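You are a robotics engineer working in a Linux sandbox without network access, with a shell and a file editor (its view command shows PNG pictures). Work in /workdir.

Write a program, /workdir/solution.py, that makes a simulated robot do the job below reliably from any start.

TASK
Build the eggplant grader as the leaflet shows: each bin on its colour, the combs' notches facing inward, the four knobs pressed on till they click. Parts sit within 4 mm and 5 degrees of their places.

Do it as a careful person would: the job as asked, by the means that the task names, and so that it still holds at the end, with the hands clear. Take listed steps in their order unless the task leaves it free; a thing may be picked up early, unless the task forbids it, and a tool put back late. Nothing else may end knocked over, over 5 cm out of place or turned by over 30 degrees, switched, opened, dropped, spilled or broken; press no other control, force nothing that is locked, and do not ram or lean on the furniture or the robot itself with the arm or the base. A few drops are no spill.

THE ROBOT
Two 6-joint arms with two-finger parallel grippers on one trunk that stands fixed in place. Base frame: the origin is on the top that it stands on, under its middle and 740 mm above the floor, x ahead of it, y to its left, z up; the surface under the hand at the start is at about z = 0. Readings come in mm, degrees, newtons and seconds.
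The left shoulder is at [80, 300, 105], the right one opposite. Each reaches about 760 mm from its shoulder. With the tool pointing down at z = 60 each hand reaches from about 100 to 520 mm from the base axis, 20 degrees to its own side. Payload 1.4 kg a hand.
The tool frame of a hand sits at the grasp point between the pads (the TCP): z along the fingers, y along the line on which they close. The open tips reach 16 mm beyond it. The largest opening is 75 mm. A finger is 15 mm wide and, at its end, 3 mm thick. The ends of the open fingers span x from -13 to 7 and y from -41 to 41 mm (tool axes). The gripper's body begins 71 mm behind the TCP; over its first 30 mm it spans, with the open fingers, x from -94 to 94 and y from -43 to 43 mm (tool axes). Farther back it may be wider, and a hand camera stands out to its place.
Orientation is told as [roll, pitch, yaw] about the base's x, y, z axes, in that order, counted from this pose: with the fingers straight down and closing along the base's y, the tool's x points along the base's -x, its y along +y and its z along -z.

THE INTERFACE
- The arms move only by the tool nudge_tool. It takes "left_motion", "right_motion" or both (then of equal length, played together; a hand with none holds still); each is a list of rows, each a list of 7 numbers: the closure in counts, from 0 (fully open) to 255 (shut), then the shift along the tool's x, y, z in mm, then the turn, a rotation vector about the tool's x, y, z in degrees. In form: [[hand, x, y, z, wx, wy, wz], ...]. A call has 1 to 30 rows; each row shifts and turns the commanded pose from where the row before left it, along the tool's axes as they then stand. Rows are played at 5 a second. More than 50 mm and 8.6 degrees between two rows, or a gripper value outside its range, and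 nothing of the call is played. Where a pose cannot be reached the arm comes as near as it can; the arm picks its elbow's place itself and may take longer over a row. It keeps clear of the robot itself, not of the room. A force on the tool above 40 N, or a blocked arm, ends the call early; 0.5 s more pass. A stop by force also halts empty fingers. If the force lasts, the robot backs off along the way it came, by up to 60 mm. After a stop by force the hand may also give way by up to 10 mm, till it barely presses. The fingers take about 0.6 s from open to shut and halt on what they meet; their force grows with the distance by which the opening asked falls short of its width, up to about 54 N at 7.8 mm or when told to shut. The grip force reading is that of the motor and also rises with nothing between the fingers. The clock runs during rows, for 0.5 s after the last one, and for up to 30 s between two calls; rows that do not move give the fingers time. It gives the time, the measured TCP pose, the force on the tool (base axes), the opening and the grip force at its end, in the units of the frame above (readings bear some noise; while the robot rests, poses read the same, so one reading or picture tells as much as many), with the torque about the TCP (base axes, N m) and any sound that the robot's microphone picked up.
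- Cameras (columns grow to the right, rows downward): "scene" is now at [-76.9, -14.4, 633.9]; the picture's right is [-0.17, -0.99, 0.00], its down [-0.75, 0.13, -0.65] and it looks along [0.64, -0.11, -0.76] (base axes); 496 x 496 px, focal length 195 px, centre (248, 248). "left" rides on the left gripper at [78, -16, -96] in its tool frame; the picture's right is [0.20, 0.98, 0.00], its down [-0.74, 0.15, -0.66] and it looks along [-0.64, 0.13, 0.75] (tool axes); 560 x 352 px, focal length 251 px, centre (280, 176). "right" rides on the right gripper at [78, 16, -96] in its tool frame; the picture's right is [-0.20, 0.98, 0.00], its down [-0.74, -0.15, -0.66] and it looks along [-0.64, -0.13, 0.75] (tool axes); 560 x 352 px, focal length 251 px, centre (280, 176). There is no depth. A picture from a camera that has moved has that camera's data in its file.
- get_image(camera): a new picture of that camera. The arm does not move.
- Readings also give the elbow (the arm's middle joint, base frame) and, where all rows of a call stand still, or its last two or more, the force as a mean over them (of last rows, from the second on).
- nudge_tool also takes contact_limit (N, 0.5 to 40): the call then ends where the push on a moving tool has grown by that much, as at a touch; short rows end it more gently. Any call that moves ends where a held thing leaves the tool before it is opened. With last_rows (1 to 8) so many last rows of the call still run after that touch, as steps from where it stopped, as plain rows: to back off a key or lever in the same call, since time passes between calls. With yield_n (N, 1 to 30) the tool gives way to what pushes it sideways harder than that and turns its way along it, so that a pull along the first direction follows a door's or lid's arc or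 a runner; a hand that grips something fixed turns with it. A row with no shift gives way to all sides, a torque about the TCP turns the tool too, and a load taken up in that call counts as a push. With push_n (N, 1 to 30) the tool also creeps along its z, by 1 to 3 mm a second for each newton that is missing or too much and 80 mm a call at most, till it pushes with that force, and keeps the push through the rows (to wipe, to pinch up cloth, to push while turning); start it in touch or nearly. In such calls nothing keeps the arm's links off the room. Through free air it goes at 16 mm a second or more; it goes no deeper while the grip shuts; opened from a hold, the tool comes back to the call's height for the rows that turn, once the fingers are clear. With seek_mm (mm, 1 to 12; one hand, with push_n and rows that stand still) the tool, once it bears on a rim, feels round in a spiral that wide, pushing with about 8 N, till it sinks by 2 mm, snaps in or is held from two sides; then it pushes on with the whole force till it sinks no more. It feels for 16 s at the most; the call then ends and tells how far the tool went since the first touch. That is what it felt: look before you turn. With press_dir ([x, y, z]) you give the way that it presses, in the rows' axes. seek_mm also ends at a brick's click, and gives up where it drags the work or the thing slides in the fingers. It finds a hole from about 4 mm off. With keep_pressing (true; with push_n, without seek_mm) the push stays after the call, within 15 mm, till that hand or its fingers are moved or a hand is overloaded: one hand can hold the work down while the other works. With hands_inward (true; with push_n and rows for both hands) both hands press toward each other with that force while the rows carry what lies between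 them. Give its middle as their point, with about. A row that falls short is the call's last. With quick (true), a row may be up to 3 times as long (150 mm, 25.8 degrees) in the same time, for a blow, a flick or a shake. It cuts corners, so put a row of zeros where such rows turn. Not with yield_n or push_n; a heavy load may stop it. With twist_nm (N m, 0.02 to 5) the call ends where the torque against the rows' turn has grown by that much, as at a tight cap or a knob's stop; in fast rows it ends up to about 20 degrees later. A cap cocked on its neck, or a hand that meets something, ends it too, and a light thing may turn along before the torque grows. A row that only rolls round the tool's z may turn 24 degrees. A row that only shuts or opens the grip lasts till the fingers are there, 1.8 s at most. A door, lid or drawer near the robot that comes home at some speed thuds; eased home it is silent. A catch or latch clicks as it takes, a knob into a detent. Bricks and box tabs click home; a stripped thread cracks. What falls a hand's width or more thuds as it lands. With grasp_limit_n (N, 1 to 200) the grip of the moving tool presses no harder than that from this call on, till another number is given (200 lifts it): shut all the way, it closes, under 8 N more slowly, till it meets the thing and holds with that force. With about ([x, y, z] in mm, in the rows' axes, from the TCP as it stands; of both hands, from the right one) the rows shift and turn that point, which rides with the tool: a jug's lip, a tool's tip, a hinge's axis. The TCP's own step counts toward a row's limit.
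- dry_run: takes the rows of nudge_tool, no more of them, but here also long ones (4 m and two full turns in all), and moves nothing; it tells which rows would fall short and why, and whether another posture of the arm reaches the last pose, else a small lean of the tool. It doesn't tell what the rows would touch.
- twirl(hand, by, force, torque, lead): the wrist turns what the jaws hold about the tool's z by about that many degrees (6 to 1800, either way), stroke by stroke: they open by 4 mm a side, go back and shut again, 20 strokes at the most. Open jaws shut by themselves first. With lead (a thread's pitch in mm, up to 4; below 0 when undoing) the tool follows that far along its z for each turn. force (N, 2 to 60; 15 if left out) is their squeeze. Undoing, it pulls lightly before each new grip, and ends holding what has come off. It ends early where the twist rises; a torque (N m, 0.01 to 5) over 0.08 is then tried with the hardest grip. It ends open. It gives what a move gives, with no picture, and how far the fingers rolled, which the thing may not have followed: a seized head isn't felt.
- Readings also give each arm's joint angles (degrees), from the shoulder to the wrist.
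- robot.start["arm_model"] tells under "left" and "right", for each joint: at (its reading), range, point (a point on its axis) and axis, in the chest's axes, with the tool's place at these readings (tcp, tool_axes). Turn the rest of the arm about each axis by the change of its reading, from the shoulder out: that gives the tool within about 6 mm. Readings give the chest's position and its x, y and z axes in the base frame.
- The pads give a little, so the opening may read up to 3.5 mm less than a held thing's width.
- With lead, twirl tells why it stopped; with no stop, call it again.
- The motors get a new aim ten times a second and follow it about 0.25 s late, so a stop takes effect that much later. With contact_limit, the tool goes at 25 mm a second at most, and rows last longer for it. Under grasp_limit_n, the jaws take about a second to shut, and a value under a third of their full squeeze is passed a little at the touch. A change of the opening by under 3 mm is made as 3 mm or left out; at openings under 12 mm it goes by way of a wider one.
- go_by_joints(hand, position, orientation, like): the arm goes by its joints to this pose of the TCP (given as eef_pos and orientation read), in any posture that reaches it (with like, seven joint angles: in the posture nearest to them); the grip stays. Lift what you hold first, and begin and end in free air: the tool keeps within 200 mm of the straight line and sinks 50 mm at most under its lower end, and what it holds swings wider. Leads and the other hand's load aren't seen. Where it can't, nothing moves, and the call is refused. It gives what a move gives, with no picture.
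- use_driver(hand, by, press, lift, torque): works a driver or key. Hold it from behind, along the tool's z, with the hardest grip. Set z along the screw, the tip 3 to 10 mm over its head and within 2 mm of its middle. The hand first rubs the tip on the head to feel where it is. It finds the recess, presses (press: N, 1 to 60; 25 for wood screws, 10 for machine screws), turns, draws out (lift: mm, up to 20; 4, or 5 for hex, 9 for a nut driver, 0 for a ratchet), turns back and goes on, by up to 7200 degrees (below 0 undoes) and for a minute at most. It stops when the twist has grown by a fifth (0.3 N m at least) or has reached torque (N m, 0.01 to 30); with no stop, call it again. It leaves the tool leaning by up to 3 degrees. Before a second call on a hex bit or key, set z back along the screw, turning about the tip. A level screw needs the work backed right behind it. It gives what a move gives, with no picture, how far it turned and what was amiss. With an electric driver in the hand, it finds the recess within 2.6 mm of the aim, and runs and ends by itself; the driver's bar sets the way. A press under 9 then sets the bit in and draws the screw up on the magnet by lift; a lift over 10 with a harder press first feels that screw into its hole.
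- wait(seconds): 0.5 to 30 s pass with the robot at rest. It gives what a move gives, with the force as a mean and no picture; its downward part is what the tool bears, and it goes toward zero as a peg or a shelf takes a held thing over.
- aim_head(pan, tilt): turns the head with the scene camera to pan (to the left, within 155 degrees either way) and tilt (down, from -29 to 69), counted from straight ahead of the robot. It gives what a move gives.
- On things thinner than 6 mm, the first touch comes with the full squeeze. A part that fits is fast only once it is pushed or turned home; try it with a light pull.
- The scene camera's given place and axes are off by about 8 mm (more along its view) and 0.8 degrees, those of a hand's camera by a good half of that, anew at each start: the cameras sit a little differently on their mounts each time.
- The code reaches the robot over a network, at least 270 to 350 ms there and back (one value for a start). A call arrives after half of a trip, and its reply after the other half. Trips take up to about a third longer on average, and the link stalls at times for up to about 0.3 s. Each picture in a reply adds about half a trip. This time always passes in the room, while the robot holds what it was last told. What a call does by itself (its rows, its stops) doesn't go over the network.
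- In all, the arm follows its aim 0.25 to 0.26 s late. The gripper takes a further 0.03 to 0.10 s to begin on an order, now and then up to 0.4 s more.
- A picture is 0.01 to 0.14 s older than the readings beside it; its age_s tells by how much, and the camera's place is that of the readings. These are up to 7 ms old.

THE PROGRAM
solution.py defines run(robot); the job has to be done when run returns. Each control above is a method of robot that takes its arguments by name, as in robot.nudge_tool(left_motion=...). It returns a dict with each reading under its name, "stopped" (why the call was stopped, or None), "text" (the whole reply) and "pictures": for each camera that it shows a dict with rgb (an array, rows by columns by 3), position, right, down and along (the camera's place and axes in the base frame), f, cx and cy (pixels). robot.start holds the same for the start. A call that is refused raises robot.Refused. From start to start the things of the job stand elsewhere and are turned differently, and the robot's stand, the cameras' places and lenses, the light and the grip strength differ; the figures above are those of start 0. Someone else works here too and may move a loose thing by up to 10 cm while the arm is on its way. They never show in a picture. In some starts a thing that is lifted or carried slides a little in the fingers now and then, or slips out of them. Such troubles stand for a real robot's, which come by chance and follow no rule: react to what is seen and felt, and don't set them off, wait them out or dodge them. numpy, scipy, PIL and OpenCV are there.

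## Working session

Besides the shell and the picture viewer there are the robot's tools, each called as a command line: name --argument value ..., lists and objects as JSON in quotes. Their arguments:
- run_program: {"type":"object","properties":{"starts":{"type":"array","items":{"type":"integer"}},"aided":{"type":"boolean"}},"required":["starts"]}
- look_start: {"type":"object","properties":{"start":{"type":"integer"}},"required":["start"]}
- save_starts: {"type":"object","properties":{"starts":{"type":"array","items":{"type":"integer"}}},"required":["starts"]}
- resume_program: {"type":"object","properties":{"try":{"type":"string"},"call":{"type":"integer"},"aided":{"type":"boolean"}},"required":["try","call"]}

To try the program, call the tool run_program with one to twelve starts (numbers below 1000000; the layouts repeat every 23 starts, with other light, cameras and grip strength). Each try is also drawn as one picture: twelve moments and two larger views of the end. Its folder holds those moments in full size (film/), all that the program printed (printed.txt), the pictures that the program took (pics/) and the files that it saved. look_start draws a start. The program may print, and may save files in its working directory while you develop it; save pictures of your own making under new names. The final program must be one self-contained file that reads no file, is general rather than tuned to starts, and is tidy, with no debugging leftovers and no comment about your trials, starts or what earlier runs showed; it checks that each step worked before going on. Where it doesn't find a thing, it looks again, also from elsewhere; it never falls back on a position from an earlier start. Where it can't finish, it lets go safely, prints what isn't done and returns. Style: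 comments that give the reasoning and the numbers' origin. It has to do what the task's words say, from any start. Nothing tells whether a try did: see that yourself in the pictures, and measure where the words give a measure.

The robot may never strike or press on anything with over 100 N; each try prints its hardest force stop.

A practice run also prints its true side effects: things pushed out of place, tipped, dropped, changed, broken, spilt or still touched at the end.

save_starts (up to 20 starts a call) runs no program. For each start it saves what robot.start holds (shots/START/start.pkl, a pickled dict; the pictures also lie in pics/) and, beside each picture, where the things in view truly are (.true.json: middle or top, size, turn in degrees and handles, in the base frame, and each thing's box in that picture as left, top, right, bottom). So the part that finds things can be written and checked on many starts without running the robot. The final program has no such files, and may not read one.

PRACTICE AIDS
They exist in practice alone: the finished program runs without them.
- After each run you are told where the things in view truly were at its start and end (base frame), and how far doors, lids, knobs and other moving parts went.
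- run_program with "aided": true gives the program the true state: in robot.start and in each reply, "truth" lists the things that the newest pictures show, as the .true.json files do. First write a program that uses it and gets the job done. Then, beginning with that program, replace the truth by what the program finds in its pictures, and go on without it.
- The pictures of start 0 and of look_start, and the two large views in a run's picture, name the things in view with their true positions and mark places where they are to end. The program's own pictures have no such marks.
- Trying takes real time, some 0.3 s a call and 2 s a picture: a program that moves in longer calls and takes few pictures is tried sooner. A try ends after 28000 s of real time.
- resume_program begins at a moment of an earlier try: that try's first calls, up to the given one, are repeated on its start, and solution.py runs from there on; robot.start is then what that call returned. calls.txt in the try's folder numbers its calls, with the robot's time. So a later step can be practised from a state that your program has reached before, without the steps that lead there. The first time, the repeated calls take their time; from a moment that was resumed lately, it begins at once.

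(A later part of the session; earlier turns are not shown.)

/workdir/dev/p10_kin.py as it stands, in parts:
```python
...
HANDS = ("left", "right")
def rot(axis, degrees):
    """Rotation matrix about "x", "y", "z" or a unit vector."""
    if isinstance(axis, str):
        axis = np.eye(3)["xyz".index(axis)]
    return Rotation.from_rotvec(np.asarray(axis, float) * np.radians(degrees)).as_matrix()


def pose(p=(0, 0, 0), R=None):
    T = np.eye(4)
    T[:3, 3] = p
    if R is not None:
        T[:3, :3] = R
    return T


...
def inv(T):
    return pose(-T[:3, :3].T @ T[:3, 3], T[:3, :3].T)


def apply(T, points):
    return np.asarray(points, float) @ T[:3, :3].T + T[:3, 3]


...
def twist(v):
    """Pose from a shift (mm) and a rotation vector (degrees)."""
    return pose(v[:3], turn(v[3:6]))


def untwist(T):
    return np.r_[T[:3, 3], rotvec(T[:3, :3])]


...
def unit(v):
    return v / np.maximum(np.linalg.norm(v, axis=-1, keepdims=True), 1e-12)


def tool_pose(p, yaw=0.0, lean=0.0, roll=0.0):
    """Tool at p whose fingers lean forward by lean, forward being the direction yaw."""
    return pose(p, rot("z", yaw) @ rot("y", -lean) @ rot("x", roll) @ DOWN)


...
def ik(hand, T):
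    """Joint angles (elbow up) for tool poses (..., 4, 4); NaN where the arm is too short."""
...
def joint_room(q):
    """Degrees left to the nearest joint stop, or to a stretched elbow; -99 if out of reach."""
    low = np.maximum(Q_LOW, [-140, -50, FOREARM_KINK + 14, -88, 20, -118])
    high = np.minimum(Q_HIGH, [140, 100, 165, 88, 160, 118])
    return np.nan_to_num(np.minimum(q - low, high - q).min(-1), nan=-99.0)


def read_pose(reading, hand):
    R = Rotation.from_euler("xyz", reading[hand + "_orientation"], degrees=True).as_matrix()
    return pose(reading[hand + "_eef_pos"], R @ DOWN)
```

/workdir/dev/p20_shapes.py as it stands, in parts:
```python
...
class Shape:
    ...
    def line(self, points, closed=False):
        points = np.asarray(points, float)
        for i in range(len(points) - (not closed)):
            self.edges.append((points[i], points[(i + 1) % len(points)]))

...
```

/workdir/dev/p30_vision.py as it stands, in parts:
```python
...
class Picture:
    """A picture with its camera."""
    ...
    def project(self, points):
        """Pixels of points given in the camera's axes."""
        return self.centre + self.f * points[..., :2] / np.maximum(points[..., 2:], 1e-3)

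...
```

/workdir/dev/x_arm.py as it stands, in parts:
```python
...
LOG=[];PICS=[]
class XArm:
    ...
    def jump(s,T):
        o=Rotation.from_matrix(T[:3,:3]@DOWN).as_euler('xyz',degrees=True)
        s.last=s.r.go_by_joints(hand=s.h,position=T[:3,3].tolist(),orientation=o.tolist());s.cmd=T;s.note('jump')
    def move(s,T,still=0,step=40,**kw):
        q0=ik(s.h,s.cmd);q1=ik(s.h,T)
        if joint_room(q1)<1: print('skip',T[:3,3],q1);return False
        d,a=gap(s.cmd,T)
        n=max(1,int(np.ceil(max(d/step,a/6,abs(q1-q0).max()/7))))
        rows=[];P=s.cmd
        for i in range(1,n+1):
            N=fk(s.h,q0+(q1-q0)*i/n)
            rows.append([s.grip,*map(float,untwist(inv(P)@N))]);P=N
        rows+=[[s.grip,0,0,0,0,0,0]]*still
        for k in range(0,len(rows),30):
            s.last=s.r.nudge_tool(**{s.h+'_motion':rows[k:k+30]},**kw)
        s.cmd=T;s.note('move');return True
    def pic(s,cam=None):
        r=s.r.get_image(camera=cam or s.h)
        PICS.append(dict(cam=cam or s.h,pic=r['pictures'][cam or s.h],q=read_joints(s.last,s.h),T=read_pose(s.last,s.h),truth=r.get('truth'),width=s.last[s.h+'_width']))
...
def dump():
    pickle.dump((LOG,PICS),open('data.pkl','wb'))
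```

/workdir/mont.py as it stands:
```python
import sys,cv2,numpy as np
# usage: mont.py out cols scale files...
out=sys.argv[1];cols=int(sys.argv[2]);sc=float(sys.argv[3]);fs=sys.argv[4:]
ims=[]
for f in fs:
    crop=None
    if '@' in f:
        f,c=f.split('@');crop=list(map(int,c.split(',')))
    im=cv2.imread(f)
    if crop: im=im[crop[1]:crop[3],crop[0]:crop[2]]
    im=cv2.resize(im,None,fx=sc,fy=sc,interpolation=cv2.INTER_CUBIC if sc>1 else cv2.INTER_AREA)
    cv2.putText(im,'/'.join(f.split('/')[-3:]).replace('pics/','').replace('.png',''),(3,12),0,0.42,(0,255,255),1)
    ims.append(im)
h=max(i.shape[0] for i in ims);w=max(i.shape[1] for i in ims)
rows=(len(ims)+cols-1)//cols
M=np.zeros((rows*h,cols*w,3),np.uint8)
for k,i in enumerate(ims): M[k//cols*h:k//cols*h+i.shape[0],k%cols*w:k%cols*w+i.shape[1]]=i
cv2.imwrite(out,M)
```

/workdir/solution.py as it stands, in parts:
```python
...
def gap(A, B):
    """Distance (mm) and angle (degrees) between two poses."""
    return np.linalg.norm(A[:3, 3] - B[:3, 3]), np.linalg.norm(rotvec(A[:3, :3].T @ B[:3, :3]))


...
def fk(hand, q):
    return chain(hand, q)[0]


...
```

```bash
cd /workdir; cat >> dev/x_arm.py <<'E'
CAM={'left':twist(np.array([78.3,-16,-96.3,-34.5,-27.9,74.7])),'right':twist(np.array([78,16,-96.5,-29.6,-36.2,96.8]))}
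def view_q(h,target,dist,az,el,zmin,pix=(280,100),ylim=None):
    """camera at target+dist*(az,el), target at pixel pix"""
    best=None
    target=np.array(target,float)
    rng=np.random.default_rng(0)
    n=6000
    A=np.radians(az+rng.normal(size=n)*15);E=np.radians(np.minimum(el+rng.normal(size=n)*10,90));D=dist*np.exp(rng.normal(size=n)*0.15)
    d=np.c_[np.cos(A)*np.cos(E),np.sin(A)*np.cos(E),np.sin(E)]
    d0=np.array([np.cos(np.radians(az))*np.cos(np.radians(el)),np.sin(np.radians(az))*np.cos(np.radians(el)),np.sin(np.radians(el))])
    ray=unit(np.array([(pix[0]-280)/251,(pix[1]-176)/251,1]))
    ax=np.cross(ray,-d);ang=np.arccos(np.clip(-d@ray,-1,1))
    Rm=Rotation.from_rotvec(-d*rng.uniform(-np.pi,np.pi,n)[:,None]).as_matrix()@Rotation.from_rotvec(unit(ax)*ang[:,None]).as_matrix()
    T=np.tile(np.eye(4),(n,1,1));T[:,:3,:3]=Rm;T[:,:3,3]=target+d*D[:,None]
    T=T@inv(CAM[h]);q=ik(h,T)
    ok=(joint_room(q)>4)&(T[:,2,3]>zmin)&(T[:,2,2]<-0.3)&(q[:,2]<125)&((T@CAM[h])[:,2,3]>zmin+30)&(abs(q[:,0])<80)&(T[:,0,3]<520)
    c=np.degrees(np.arccos(np.clip(d@d0,-1,1)))+60*abs(np.log(D/dist))+abs(q[:,5])*0.03
    c[~ok]=1e9
    if not ok.any(): return None
    return T[np.nanargmin(c)]
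E
cat dev/p10_kin.py dev/x_arm.py > solution.py; cat >> solution.py <<'E'
def run(robot):
    L=XArm(robot,'left');R=XArm(robot,'right')
    L.jump(tool_pose((350,330,230),0,25))
    R.jump(tool_pose((350,-300,230),0,25))
    def see(A,T):
        if T is None: print('noview');return
        if A.move(T,still=2): A.pic()
    for A in (L,R):
        for g in [255,200,130,60,0]:
            A.grip=g;A.move(A.cmd,still=5);A.pic()
    # look at the left gripper from the right hand
    for yaw,lean,roll in [(0,25,0),(-90,25,0),(-150,0,-25),(30,10,-25)]:
        L.move(tool_pose((400,90,210),yaw,lean,roll),still=2)
        T=read_pose(L.last,'left');c=apply(T,(0,0,-50))
        for g in ([0,255] if yaw in(0,-90) else [0]):
            L.grip=g;L.move(L.cmd,still=4)
            see(R,view_q('right',c,260,-90,0,150,pix=(280,110)))
            PICS[-1]['other']=read_pose(R.last,'left')
    L.grip=0
    R.move(tool_pose((350,-300,230),0,25))
    L.move(tool_pose((350,330,230),0,25))
    for t,d,az,el in [((276,255,110),220,180,70),((276,255,110),220,90,60),((276,255,110),220,-90,60),((276,255,110),230,0,80),((290,170,110),170,180,60),((262,340,110),170,90,60),((265,325,110),170,-90,60),((290,190,110),170,0,80)]:
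        t=np.array(t,float)
        t[:2]=(276,255)+rot('z',99)[:2,:2]@(t[:2]-(276,255))
        see(L,view_q('left',t,d,az,el,185))
    L.move(tool_pose((400,350,200),0,25))
    for t,d,az,el in [((620,330,18),230,180,60),((620,330,18),300,120,70),((620,330,18),300,-120,70),((560,330,18),200,180,80)]:
        see(L,view_q('left',t,d,az,el,80))
    L.move(tool_pose((350,400,200),0,25))
    for t,d,az,el in [((300,380,14),220,180,85),((300,380,14),200,90,60),((380,400,14),150,180,70)]:
        see(L,view_q('left',t,d,az,el,60 if d<160 else 100))
    L.move(tool_pose((350,400,200),0,25))
    for t,d,az,el in [((216,4,12),300,-90,70),((216,4,12),300,180,70),((216,4,12),300,0,75),((216,-138,12),180,-90,70),((216,-138,12),180,90,70),((310,-138,12),150,180,60),((120,-138,12),150,0,60),((310,-138,12),140,0,60),((216,100,12),200,-90,80)]:
        see(R,view_q('right',t,d,az,el,70))
    R.move(tool_pose((350,-300,200),0,25))
    for t,d,az,el in [((275,-270,20),220,180,80),((275,-270,20),220,-90,50),((275,-270,20),220,90,50),((275,-270,20),200,180,45),((460,-264,10),150,180,50),((460,-264,10),150,-90,70)]:
        see(R,view_q('right',t,d,az,el,70))
    R.move(tool_pose((150,-550,250),-60,30));L.move(tool_pose((150,550,250),60,30));L.pic('scene')
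    dump()
E
```

```text
(no output)
```

run_program --starts '[9]'

```text
start 9: the program crashed; ended at 187 s after 90 calls; force stops 0; side effects: none; picture: runs/006_start9/film.png
truly, at the start (base frame, mm): grader base middle [216.0, 4.0, 16.0], turned 91.0 degrees; size bin middle [266.0, -319.0, 20.0], turned -82.0 degrees; size bin middle [282.0, -214.0, 20.0], turned -87.0 degrees; size bin middle [226.0, -468.0, 20.0], turned 118.0 degrees; size bin middle [527.0, -414.0, 20.0], turned 154.0 degrees; tall comb middle [273.0, 282.0, 72.0], turned -81.0 degrees; keeper bar middle [330.0, 343.0, 7.0], turned -90.0 degrees; short comb middle [280.0, 229.0, 60.0], turned -81.0 degrees; keeper bar middle [276.0, 400.0, 7.0], turned 86.0 degrees; grading rod middle [574.0, 351.0, 18.0], turned 155.0 degrees; grading rod middle [602.0, 338.0, 18.0], turned 155.0 degrees; grading rod middle [630.0, 325.0, 18.0], turned 155.0 degrees; grading rod middle [658.0, 312.0, 18.0], turned 155.0 degrees; push knob middle [446.0, 64.0, 9.0], turned -88.0 degrees; push knob middle [383.0, 65.0, 9.0], turned 146.0 degrees; push knob middle [460.0, -264.0, 9.0], turned 173.0 degrees
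truly, at the end (base frame, mm): grader base middle [216.0, 4.0, 16.0], turned 91.0 degrees; size bin middle [266.0, -319.0, 20.0], turned -82.0 degrees; size bin middle [282.0, -214.0, 20.0], turned -87.0 degrees; size bin middle [226.0, -468.0, 20.0], turned 118.0 degrees; size bin middle [527.0, -414.0, 20.0], turned 154.0 degrees; tall comb middle [273.0, 282.0, 72.0], turned -81.0 degrees; keeper bar middle [330.0, 343.0, 7.0], turned -90.0 degrees; short comb middle [280.0, 229.0, 60.0], turned -81.0 degrees; keeper bar middle [276.0, 400.0, 7.0], turned 86.0 degrees; grading rod middle [574.0, 351.0, 18.0], turned 155.0 degrees; grading rod middle [602.0, 338.0, 18.0], turned 155.0 degrees; grading rod middle [630.0, 325.0, 18.0], turned 155.0 degrees; grading rod middle [658.0, 312.0, 18.0], turned 155.0 degrees; comb holder middle [276.0, 256.0, 11.0], turned -81.0 degrees; rod rest middle [615.0, 332.0, 9.0], turned -115.0 degrees; desk fan middle [515.0, 808.0, 280.0], turned -110.0 degrees
 18.9] q-qc [ 0.03  0.51  0.02 -0.02  0.25 -0.35] dp [ 1.  -0.5 -2.6] F [0.3, -1.1, 0.1] None 
move left q [ 44.9  14.2  99.3  80.1 110.9 -33.2] q-qc [-0.09 -0.11 -0.33 -0.09 -0.33  0.41] dp [0.44 1.44 0.71] F [-0.1, -1.0, -0.5] None 
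move left q [ 15.8   5.7 103.7  80.1  96.1 103.6] q-qc [ 0.09  0.35 -0.1  -0.15  0.16 -0.53] dp [ 0.59  0.23 -1.19] F [0.7, -0.4, -1.4] None 
move left q [16.5 32.6 77.4 74.7 92.8 18.3] q-qc [ 0.07 -0.62  0.66 -0.17  0.18  0.2 ] dp [-1.76 -0.5   1.2 ] F [-1.2, -0.4, -0.6] None 
move left q [20.9 -2.5 90.3 69.3 98.4 19.2] q-qc [-0.21  0.64 -0.76  0.84 -0.4   0.01] dp [-0.2  0.  -0.1] F [0.5, -0.3, 0.9] None 
move right q [25.2  9.2 95.5 80.8 52.1 43.9] q-qc [-0.04 -0.22 -0.25 -0.32  0.24 -0.1 ] dp [1.68 0.02 0.96] F [-0.9, 0.2, 0.7] None 
move right q [56.1  5.4 86.9 80.2 82.7 68.2] q-qc [ 0.08  0.09  0.55 -0.2  -0.33  0.01] dp [-1.61 -0.04 -2.57] F [-0.3, 0.3, -0.2] None 
move right q [ 33.5   5.2  95.   78.3  61.6 111.6] q-qc [-0.02  0.34 -0.29  0.12  0.12 -0.51] dp [ 0.7   0.18 -0.59] F [0.8, -0.2, -0.1] None 
move right q [ 17.8  17.9 106.1  75.1  63.8   2.5] q-qc [ 0.   -0.43 -0.15  0.17 -0.25  0.29] dp [0.25 0.99 2.61] F [0.2, 0.5, 0.5] None 
move right q [ 28.5  15.1 105.7  77.   84.1  58.4] q-qc [-0.38  0.39  0.22 -0.35 -0.44 -0.54] dp [ 0.35 -0.41 -2.13] F [0.1, 0.3, -0.5] None 
move right q [38.2 16.5 98.2 64.1 99.4  8.4] q-qc [-0.13 -0.17  0.33 -0.15 -0.14  0.42] dp [-0.76 -0.53 -0.55] F [0.5, 0.8, -0.8] None 
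move right q [ 79.3  -1.6 119.9  76.   84.5 -82.3] q-qc [-0.21  0.58 -0.59 -0.02  0.15  0.19] dp [1.59 2.33 0.19] F [0.4, 0.3, 0.6] None 
Traceback (most recent call last):
  File "solution.py", line 274, in run
    see(R,view_q('right',t,d,az,el,70))
    ~~~^^^^^^^^^^^^^^^^^^^^^^^^^^^^^^^^
  File "solution.py", line 247, in see
    if A.move(T,still=2): A.pic()
       ~~~~~~^^^^^^^^^^^
  File "solution.py", line 212, in move
    s.last=s.r.nudge_tool(**{s.h+'_motion':rows[k:k+30]},**kw)
           ~~~~~~~~~~~~~~^^^^^^^^^^^^^^^^^^^^^^^^^^^^^^^^^^^^^
Refused: row 1 steps farther than a row can; nothing moved
```

```bash
cd /workdir; python3 - <<'E'
for f in ['dev/x_arm.py','solution.py']:
    s=open(f).read()
    s=s.replace("""        rows=[];P=s.cmd
""","""        while max(max(g[0]/step,g[1]/8) for g in [gap(fk(s.h,q0+(q1-q0)*i/n),fk(s.h,q0+(q1-q0)*(i+1)/n)) for i in range(n)])>1: n+=1
        rows=[];P=s.cmd
""")
    open(f,'w').write(s)
E
```

```text
(no output)
```

run_program --starts '[9]'

```text
start 9: the program ran to its end; ended at 242 s after 110 calls; force stops 0; side effects: none; picture: runs/007_start9/film.png
truly, at the start (base frame, mm): grader base middle [216.0, 4.0, 16.0], turned 91.0 degrees; size bin middle [266.0, -319.0, 20.0], turned -82.0 degrees; size bin middle [282.0, -214.0, 20.0], turned -87.0 degrees; size bin middle [226.0, -468.0, 20.0], turned 118.0 degrees; size bin middle [527.0, -414.0, 20.0], turned 154.0 degrees; tall comb middle [273.0, 282.0, 72.0], turned -81.0 degrees; keeper bar middle [330.0, 343.0, 7.0], turned -90.0 degrees; short comb middle [280.0, 229.0, 60.0], turned -81.0 degrees; keeper bar middle [276.0, 400.0, 7.0], turned 86.0 degrees; grading rod middle [574.0, 351.0, 18.0], turned 155.0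 degrees; grading rod middle [602.0, 338.0, 18.0], turned 155.0 degrees; grading rod middle [630.0, 325.0, 18.0], turned 155.0 degrees; grading rod middle [658.0, 312.0, 18.0], turned 155.0 degrees; push knob middle [446.0, 64.0, 9.0], turned -88.0 degrees; push knob middle [383.0, 65.0, 9.0], turned 146.0 degrees; push knob middle [460.0, -264.0, 9.0], turned 173.0 degrees
truly, at the end (base frame, mm): grader base middle [216.0, 4.0, 16.0], turned 91.0 degrees; size bin middle [266.0, -319.0, 20.0], turned -82.0 degrees; size bin middle [282.0, -214.0, 20.0], turned -87.0 degrees; size bin middle [196.0, -446.0, 20.0], turned 114.0 degrees; size bin middle [527.0, -414.0, 20.0], turned 154.0 degrees; tall comb middle [273.0, 282.0, 72.0], turned -81.0 degrees; keeper bar middle [330.0, 343.0, 7.0], turned -90.0 degrees; short comb middle [280.0, 229.0, 60.0], turned -81.0 degrees; keeper bar middle [276.0, 400.0, 7.0], turned 86.0 degrees; grading rod middle [574.0, 351.0, 18.0], turned 155.0 degrees; grading rod middle [602.0, 338.0, 18.0], turned 155.0 degrees; grading rod middle [630.0, 325.0, 18.0], turned 155.0 degrees; grading rod middle [658.0, 312.0, 18.0], turned 155.0 degrees; comb holder middle [276.0, 256.0, 11.0], turned -81.0 degrees
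ight q [25.3  8.9 95.8 80.6 52.3 44.2] q-qc [-0.03 -0.51  0.04 -0.55  0.34  0.25] dp [ 1.28 -0.18  0.86] F [0.5, -0.2, 0.2] None 
move right q [56.1  5.7 86.7 80.3 82.9 68.6] q-qc [ 0.14  0.41  0.27 -0.   -0.17  0.34] dp [-1.21  0.56 -3.07] F [0.2, -0.6, -0.7] None 
move right q [ 33.8   5.2  95.1  78.2  61.9 112. ] q-qc [ 0.23  0.21 -0.21 -0.    0.35 -0.18] dp [-0.    0.68 -0.79] F [0.8, 1.0, 0.2] None 
move right q [ 17.9  17.8 106.3  74.9  64.    2.8] q-qc [ 0.09 -0.38 -0.   -0.01 -0.11  0.47] dp [-0.05  0.99  1.61] F [-0.2, -0.2, 0.4] None 
move right q [ 28.8  15.1 105.7  77.   84.2  58.5] q-qc [-0.15  0.37  0.22 -0.32 -0.34 -0.4 ] dp [-0.25  0.09 -2.13] F [1.3, 0.3, -0.7] None 
move right q [38.1 16.4 98.7 64.1 99.1  8.3] q-qc [-0.25 -0.24  0.69 -0.1  -0.5   0.38] dp [-2.56 -1.53 -1.65] F [-0.4, 0.0, -1.2] None 
move right q [ 79.4  -1.9 120.1  76.   84.5 -82.2] q-qc [ 0.01  0.29 -0.35 -0.08  0.11  0.41] dp [0.59 1.63 0.29] F [0.3, 0.3, -0.3] None 
move right q [  9.    9.6 112.3  69.3  70.2 112.4] q-qc [ 0.43 -0.13  0.26  0.02  0.27  0.16] dp [-2.22  1.04 -0.88] F [-1.7, -0.1, 0.3] None 
move right q [48.5 46.4 56.7 83.2 61.7 47.5] q-qc [-0.12 -0.17  0.13 -0.22  0.12  0.37] dp [ 1.28 -0.04  0.35] F [-1.9, -1.9, -0.6] None 
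move right q [ 0.3 -7.1 94.7 67.9 90.   0.5] q-qc [ 0.33  0.36 -0.51  0.65  0.02  0.49] dp [-0.6  2.   0.3] F [2.0, 0.7, 1.6] None 
move right q [-13.4   5.3 104.2  80.8  74.9  20.6] q-qc [ 0.3  -0.29 -0.17 -0.17  0.08  0.07] dp [1.21 0.67 1.15] F [0.2, -0.2, 0.3] None 
move right q [-53.7  22.2 121.   84.9  43.1  39.9] q-qc [ 2.2  -3.69 -2.05  3.2  -5.24 -3.2 ] dp [15.68  1.87 27.39] F [3.9, 0.6, 15.2] None 
move right q [ 18.5 -14.1 116.4  78.3 104.3 107.2] q-qc [-0.37  0.52  0.15  0.02 -0.31 -0.2 ] dp [-0.53 -0.62 -2.54] F [0.6, 0.3, 0.6] None 
move right q [ 21.8 -16.7 123.9  62.7 102.   -1.5] q-qc [-0.4   0.37 -0.47  0.41 -0.03  0.31] dp [ 0.5  -0.91  0.86] F [-0.6, -0.4, -0.5] None 
move right q [ 6.6 21.6 89.8 52.4 91.4 -7.4] q-qc [ 0.2   0.01 -0.59  0.76  0.36  0.41] dp [-0.46  0.62  2.46] F [-1.3, 0.1, -0.2] None 
move right q [ 14.1  27.7  82.6  68.1  92.7 -87.5] q-qc [-0.18 -0.08 -0.   -0.25 -0.24  0.18] dp [ 0.93 -0.33  0.31] F [-1.0, -0.5, 0.0] None 
move right q [-69.9 -13.3  88.8  83.2  77.7 -11.6] q-qc [ 2.46 -0.67  0.24  8.54 -6.15 -0.8 ] dp [13.7 45.5 -6.3] F [5.7, 9.3, 1.1] None 
move left q [ 72.2 -12.5  88.5  74.4  96.3  11.1] q-qc [-0.02  0.19 -0.13 -0.23  0.22  0.48] dp [0.9 1.5 0.2] F [1.0, 0.8, 2.0] None
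```

```bash
cd /workdir
P=runs/007_start9/pics; ls $P/*.png | tr '\n' ' ' | sed "s#$P/##g"; F=($(ls $P/*.png | tail -n +4)); python3 mont.py v/a.png 3 1 ${F[0]} ${F[1]} ${F[2]} ${F[@]:10:6}
```

```text
000_left.png 000_right.png 000_scene.png 005_left.png 007_left.png 010_left.png 012_left.png 015_left.png 017_right.png 020_right.png 022_right.png 025_right.png 027_right.png 033_right.png 036_right.png 040_right.png 044_right.png 048_right.png 053_right.png 059_left.png 062_left.png 066_left.png 068_left.png 072_left.png 075_left.png 079_left.png 081_left.png 083_left.png 086_left.png 090_left.png 092_left.png 095_left.png 099_right.png 101_right.png 103_right.png 106_right.png 108_right.png 110_right.png 113_right.png 116_right.png 119_right.png 122_right.png 125_right.png 127_right.png 129_right.png 132_right.png 134_right.png 138_scene.png 
```

View /workdir/v/a.png

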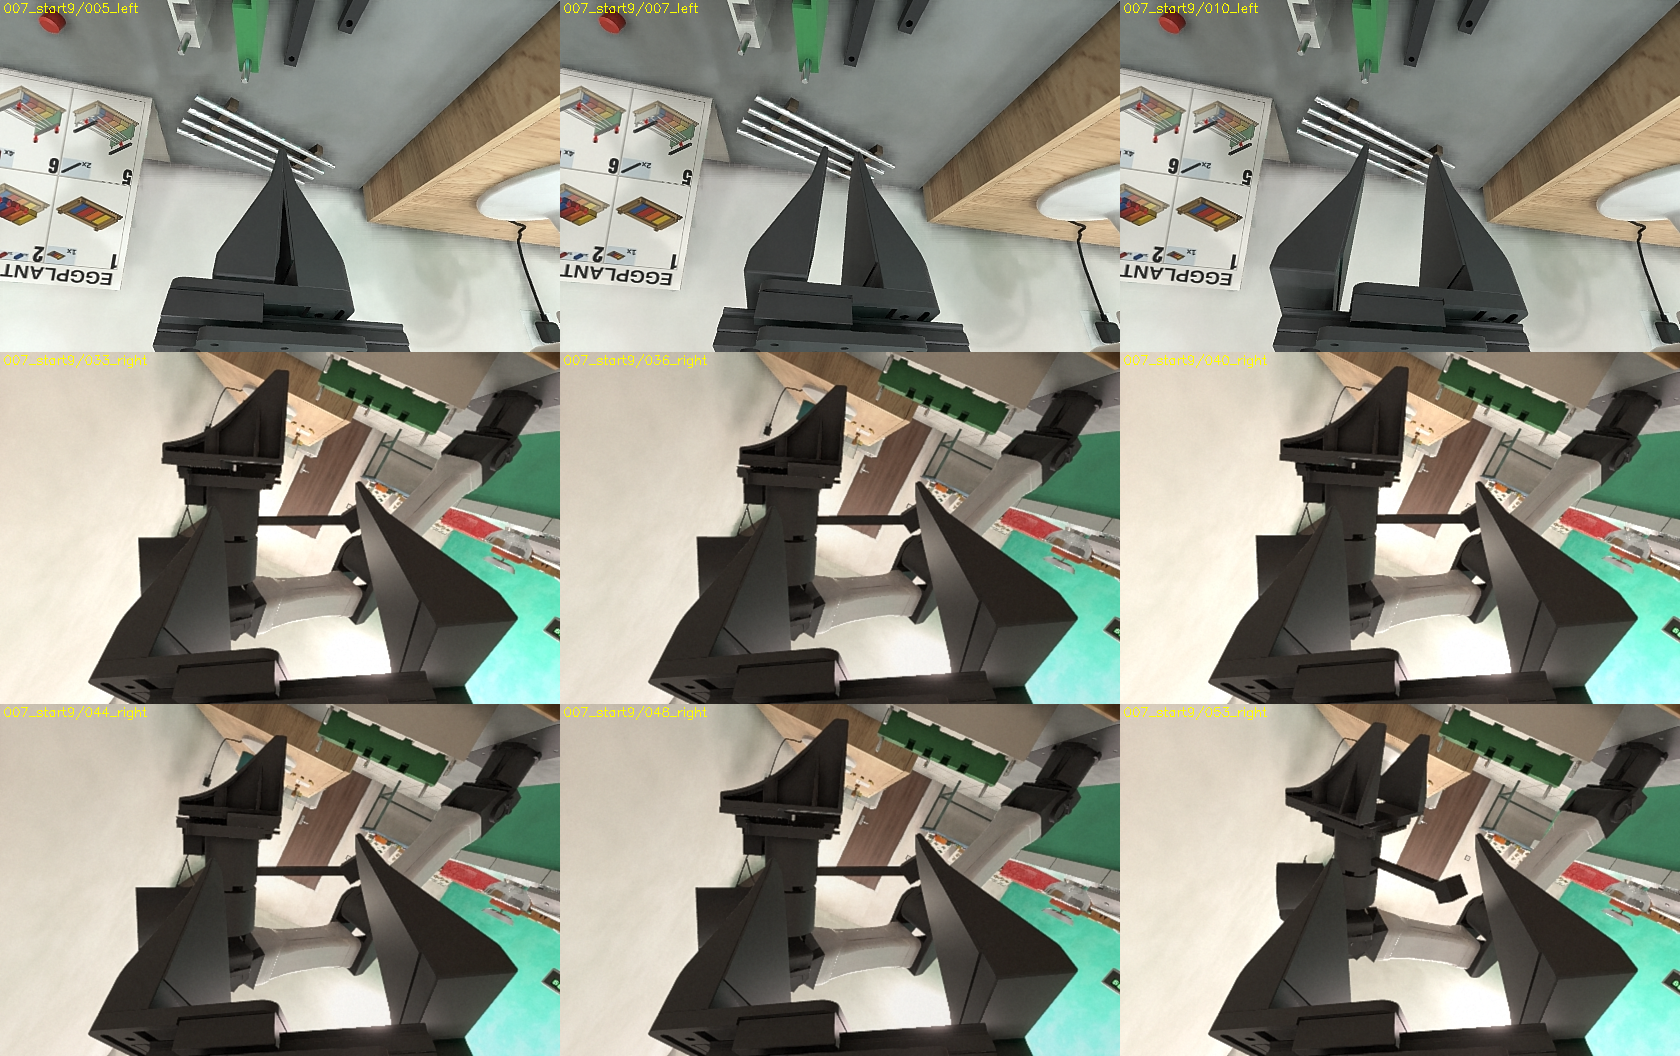

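```bash
cd /workdir; cat > dev/load.py <<'E'
import glob,pickle,json,sys,time
for f in sorted(glob.glob('/workdir/dev/p[0-9]*.py')): exec(compile(open(f).read(),f,'exec'))
np.set_printoptions(precision=2,suppress=True,linewidth=190)
def grid(im,x0,y0,sc,step,sy=1):
    h,w=im.shape[:2]
    for x in np.arange(np.ceil(x0/step)*step,x0+w/sc,step):
        u=int((x-x0)*sc);cv2.line(im,(u,0),(u,8),(0,255,255),1);cv2.putText(im,'%d'%x,(u-10,20),0,0.35,(0,255,255),1)
        for y in np.arange(np.ceil(y0/step)*step,y0+h/sc,step): cv2.circle(im,(u,int((y-y0)*sc)),1,(0,255,255),-1)
    for y in np.arange(np.ceil(y0/step)*step,y0+h/sc,step):
        v=int((y-y0)*sc);cv2.putText(im,'%d'%(y*sy),(2,v+4),0,0.35,(0,255,255),1)
    return im
def rectify(pic,T,x,y,sc,step=10,gamma=1):
    """T: pose (in camera) of plane z=0"""
    X,Y=np.meshgrid(np.arange(x[0],x[1],1/sc),np.arange(y[0],y[1],1/sc))
    p=pic.project(apply(T,np.stack([X,Y,0*X],-1)))
    im=cv2.remap(pic.rgb,p[...,0].astype('f4'),p[...,1].astype('f4'),cv2.INTER_CUBIC)[...,::-1]
    im=(np.clip(im/255,0,1)**gamma*255).astype(np.uint8).copy()
    return grid(im,x[0],y[0],sc,step)
def hcat(ims,cols=99):
    h=max(i.shape[0] for i in ims);w=max(i.shape[1] for i in ims);cols=min(cols,len(ims))
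    M=np.zeros(((len(ims)+cols-1)//cols*h,cols*w,3),np.uint8)
    for k,i in enumerate(ims): M[k//cols*h:k//cols*h+i.shape[0],k%cols*w:k%cols*w+i.shape[1]]=i
    return M
E
cat > dev/t_grip.py <<'E'
exec(open('dev/load.py').read())
LOG,PICS=pickle.load(open('runs/007_start9/data.pkl','rb'))
print([P['width'] for P in PICS[:10]])
P=PICS[11];pic=Picture(P['pic'])
T=inv(pic.camera)@P['other']@pose((0,0,0),np.array([[1,0,0],[0,0,1],[0,1,0.]]).T)
a=rectify(pic,T,(-130,120),(-260,40),3,20,0.5)
pic=Picture(PICS[2]['pic']);b=rectify(pic,pose((-279.5,-175.5,251)),(130,430),(130,352),4,20,0.6)
cv2.imwrite('v/a.png',np.hstack([a[:888],b]))
E
python3 dev/t_grip.py
```

```text
[0.0, 16.0, 37.0, 57.0, 75.0, 0.0, 16.0, 37.0, 57.0, 75.0]
```

View /workdir/v/a.png

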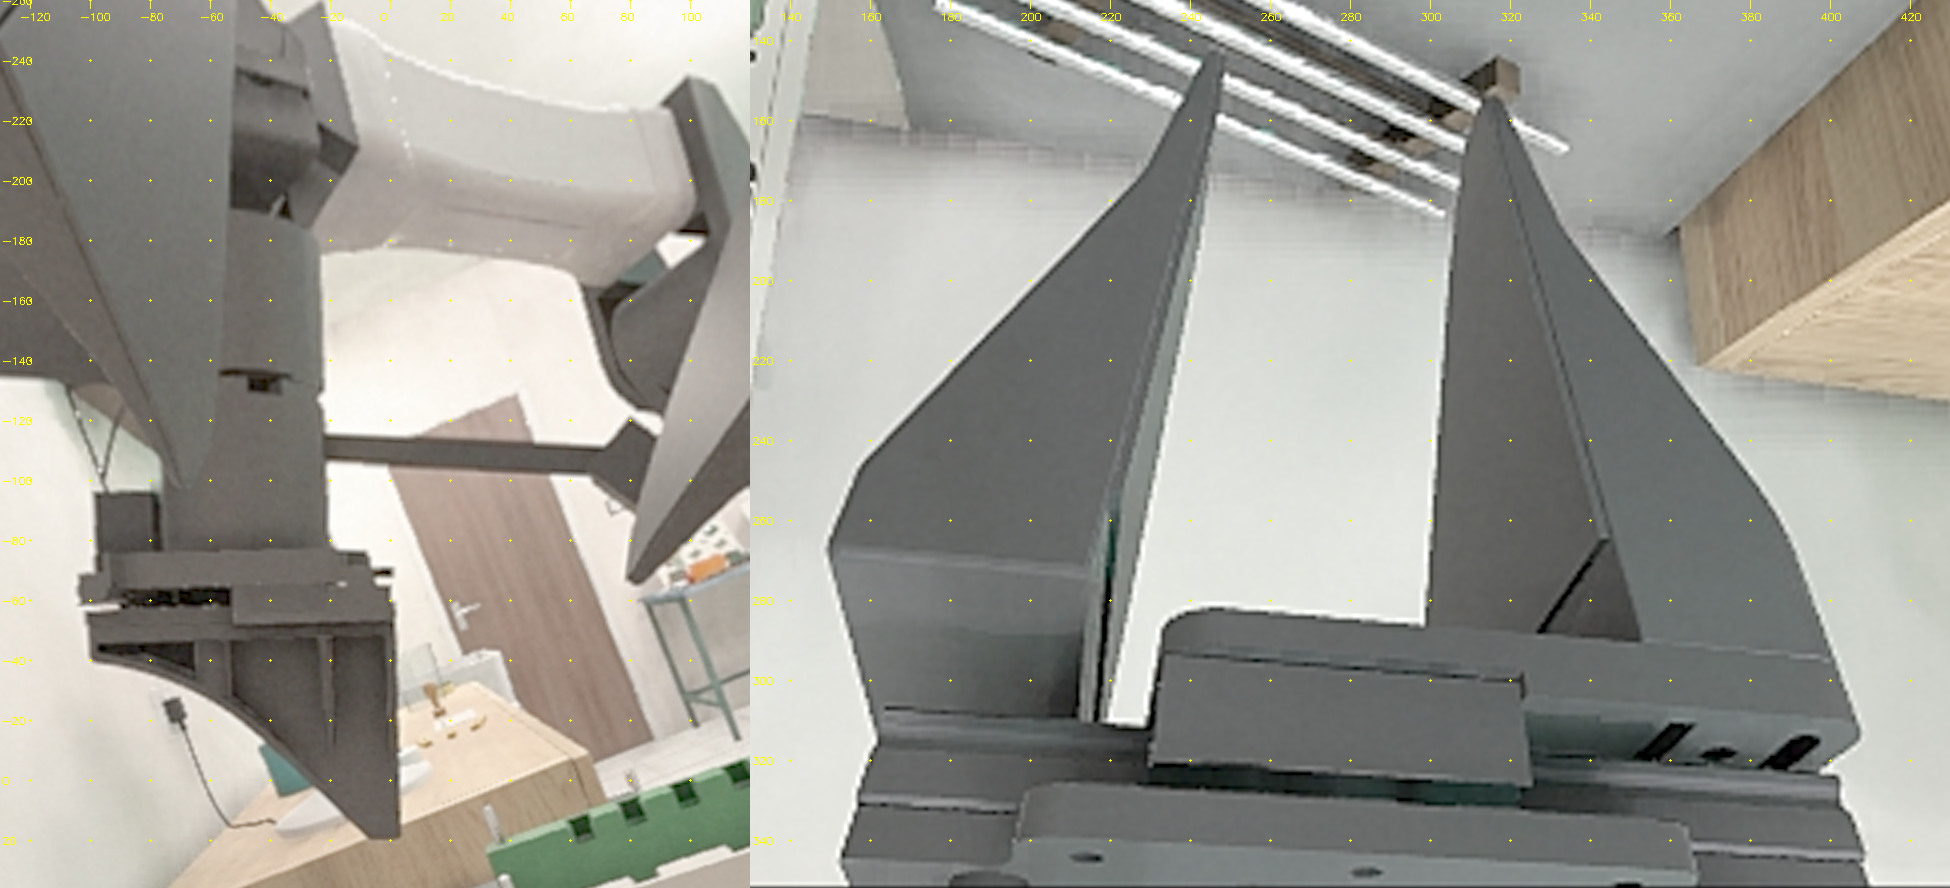

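```bash
cd /workdir; cat > dev/t_grip.py <<'E'
exec(open('dev/load.py').read())
LOG,PICS=pickle.load(open('runs/007_start9/data.pkl','rb'))
# mean camera-in-tool over all pictures
for run in ['005_start0','007_start9']:
  _,PP=pickle.load(open(f'runs/{run}/data.pkl','rb'))
  for h in HANDS:
    A=np.array([untwist(inv(P['T'])@Picture(P['pic']).camera) for P in PP if P['cam']==h]);print(h,np.median(A,0),A.std(0))
# track corners over openings and triangulate
for h,i0,pts in [('left',2,[(246,144),(150,268),(214,274),(227,176),(158,247),(315,154),(344,265),(353,290),(407,313),(233,287),(323,299),(231,321),(325,326)])]:
    g=lambda i:cv2.cvtColor(PICS[i]['pic']['rgb'],cv2.COLOR_RGB2GRAY)
C={h:inv(PICS[i]['T'])@Picture(PICS[i]['pic']).camera for h,i in [('left',2),('right',7)]}
ims=[]
for i in [1,4,6,9]:
    P=PICS[i];pic=Picture(P['pic'])
    T=inv(pic.camera)@P['T']@pose((6,0,0),np.array([[0,1,0],[0,0,1],[1,0,0.]]).T)
    ims.append(rectify(pic,T,(-75,75),(-80,25),5,10,0.6))
cv2.imwrite('v/a.png',hcat(ims,2))
E
python3 dev/t_grip.py
```

```text
left [ 79.16 -16.05 -96.58 -34.5  -27.96  74.75] [0.61 0.34 0.55 0.1  0.13 0.11]
right [ 77.79  16.18 -96.93 -29.57 -36.24  96.82] [0.36 0.67 0.25 0.07 0.11 0.09]
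left [ 78.36 -16.52 -96.24 -34.31 -27.98  74.72] [0.5  0.4  0.22 0.07 0.05 0.03]
right [ 78.33  16.36 -96.7  -29.56 -36.28  96.8 ] [0.55 0.35 0.3  0.07 0.06 0.05]
```

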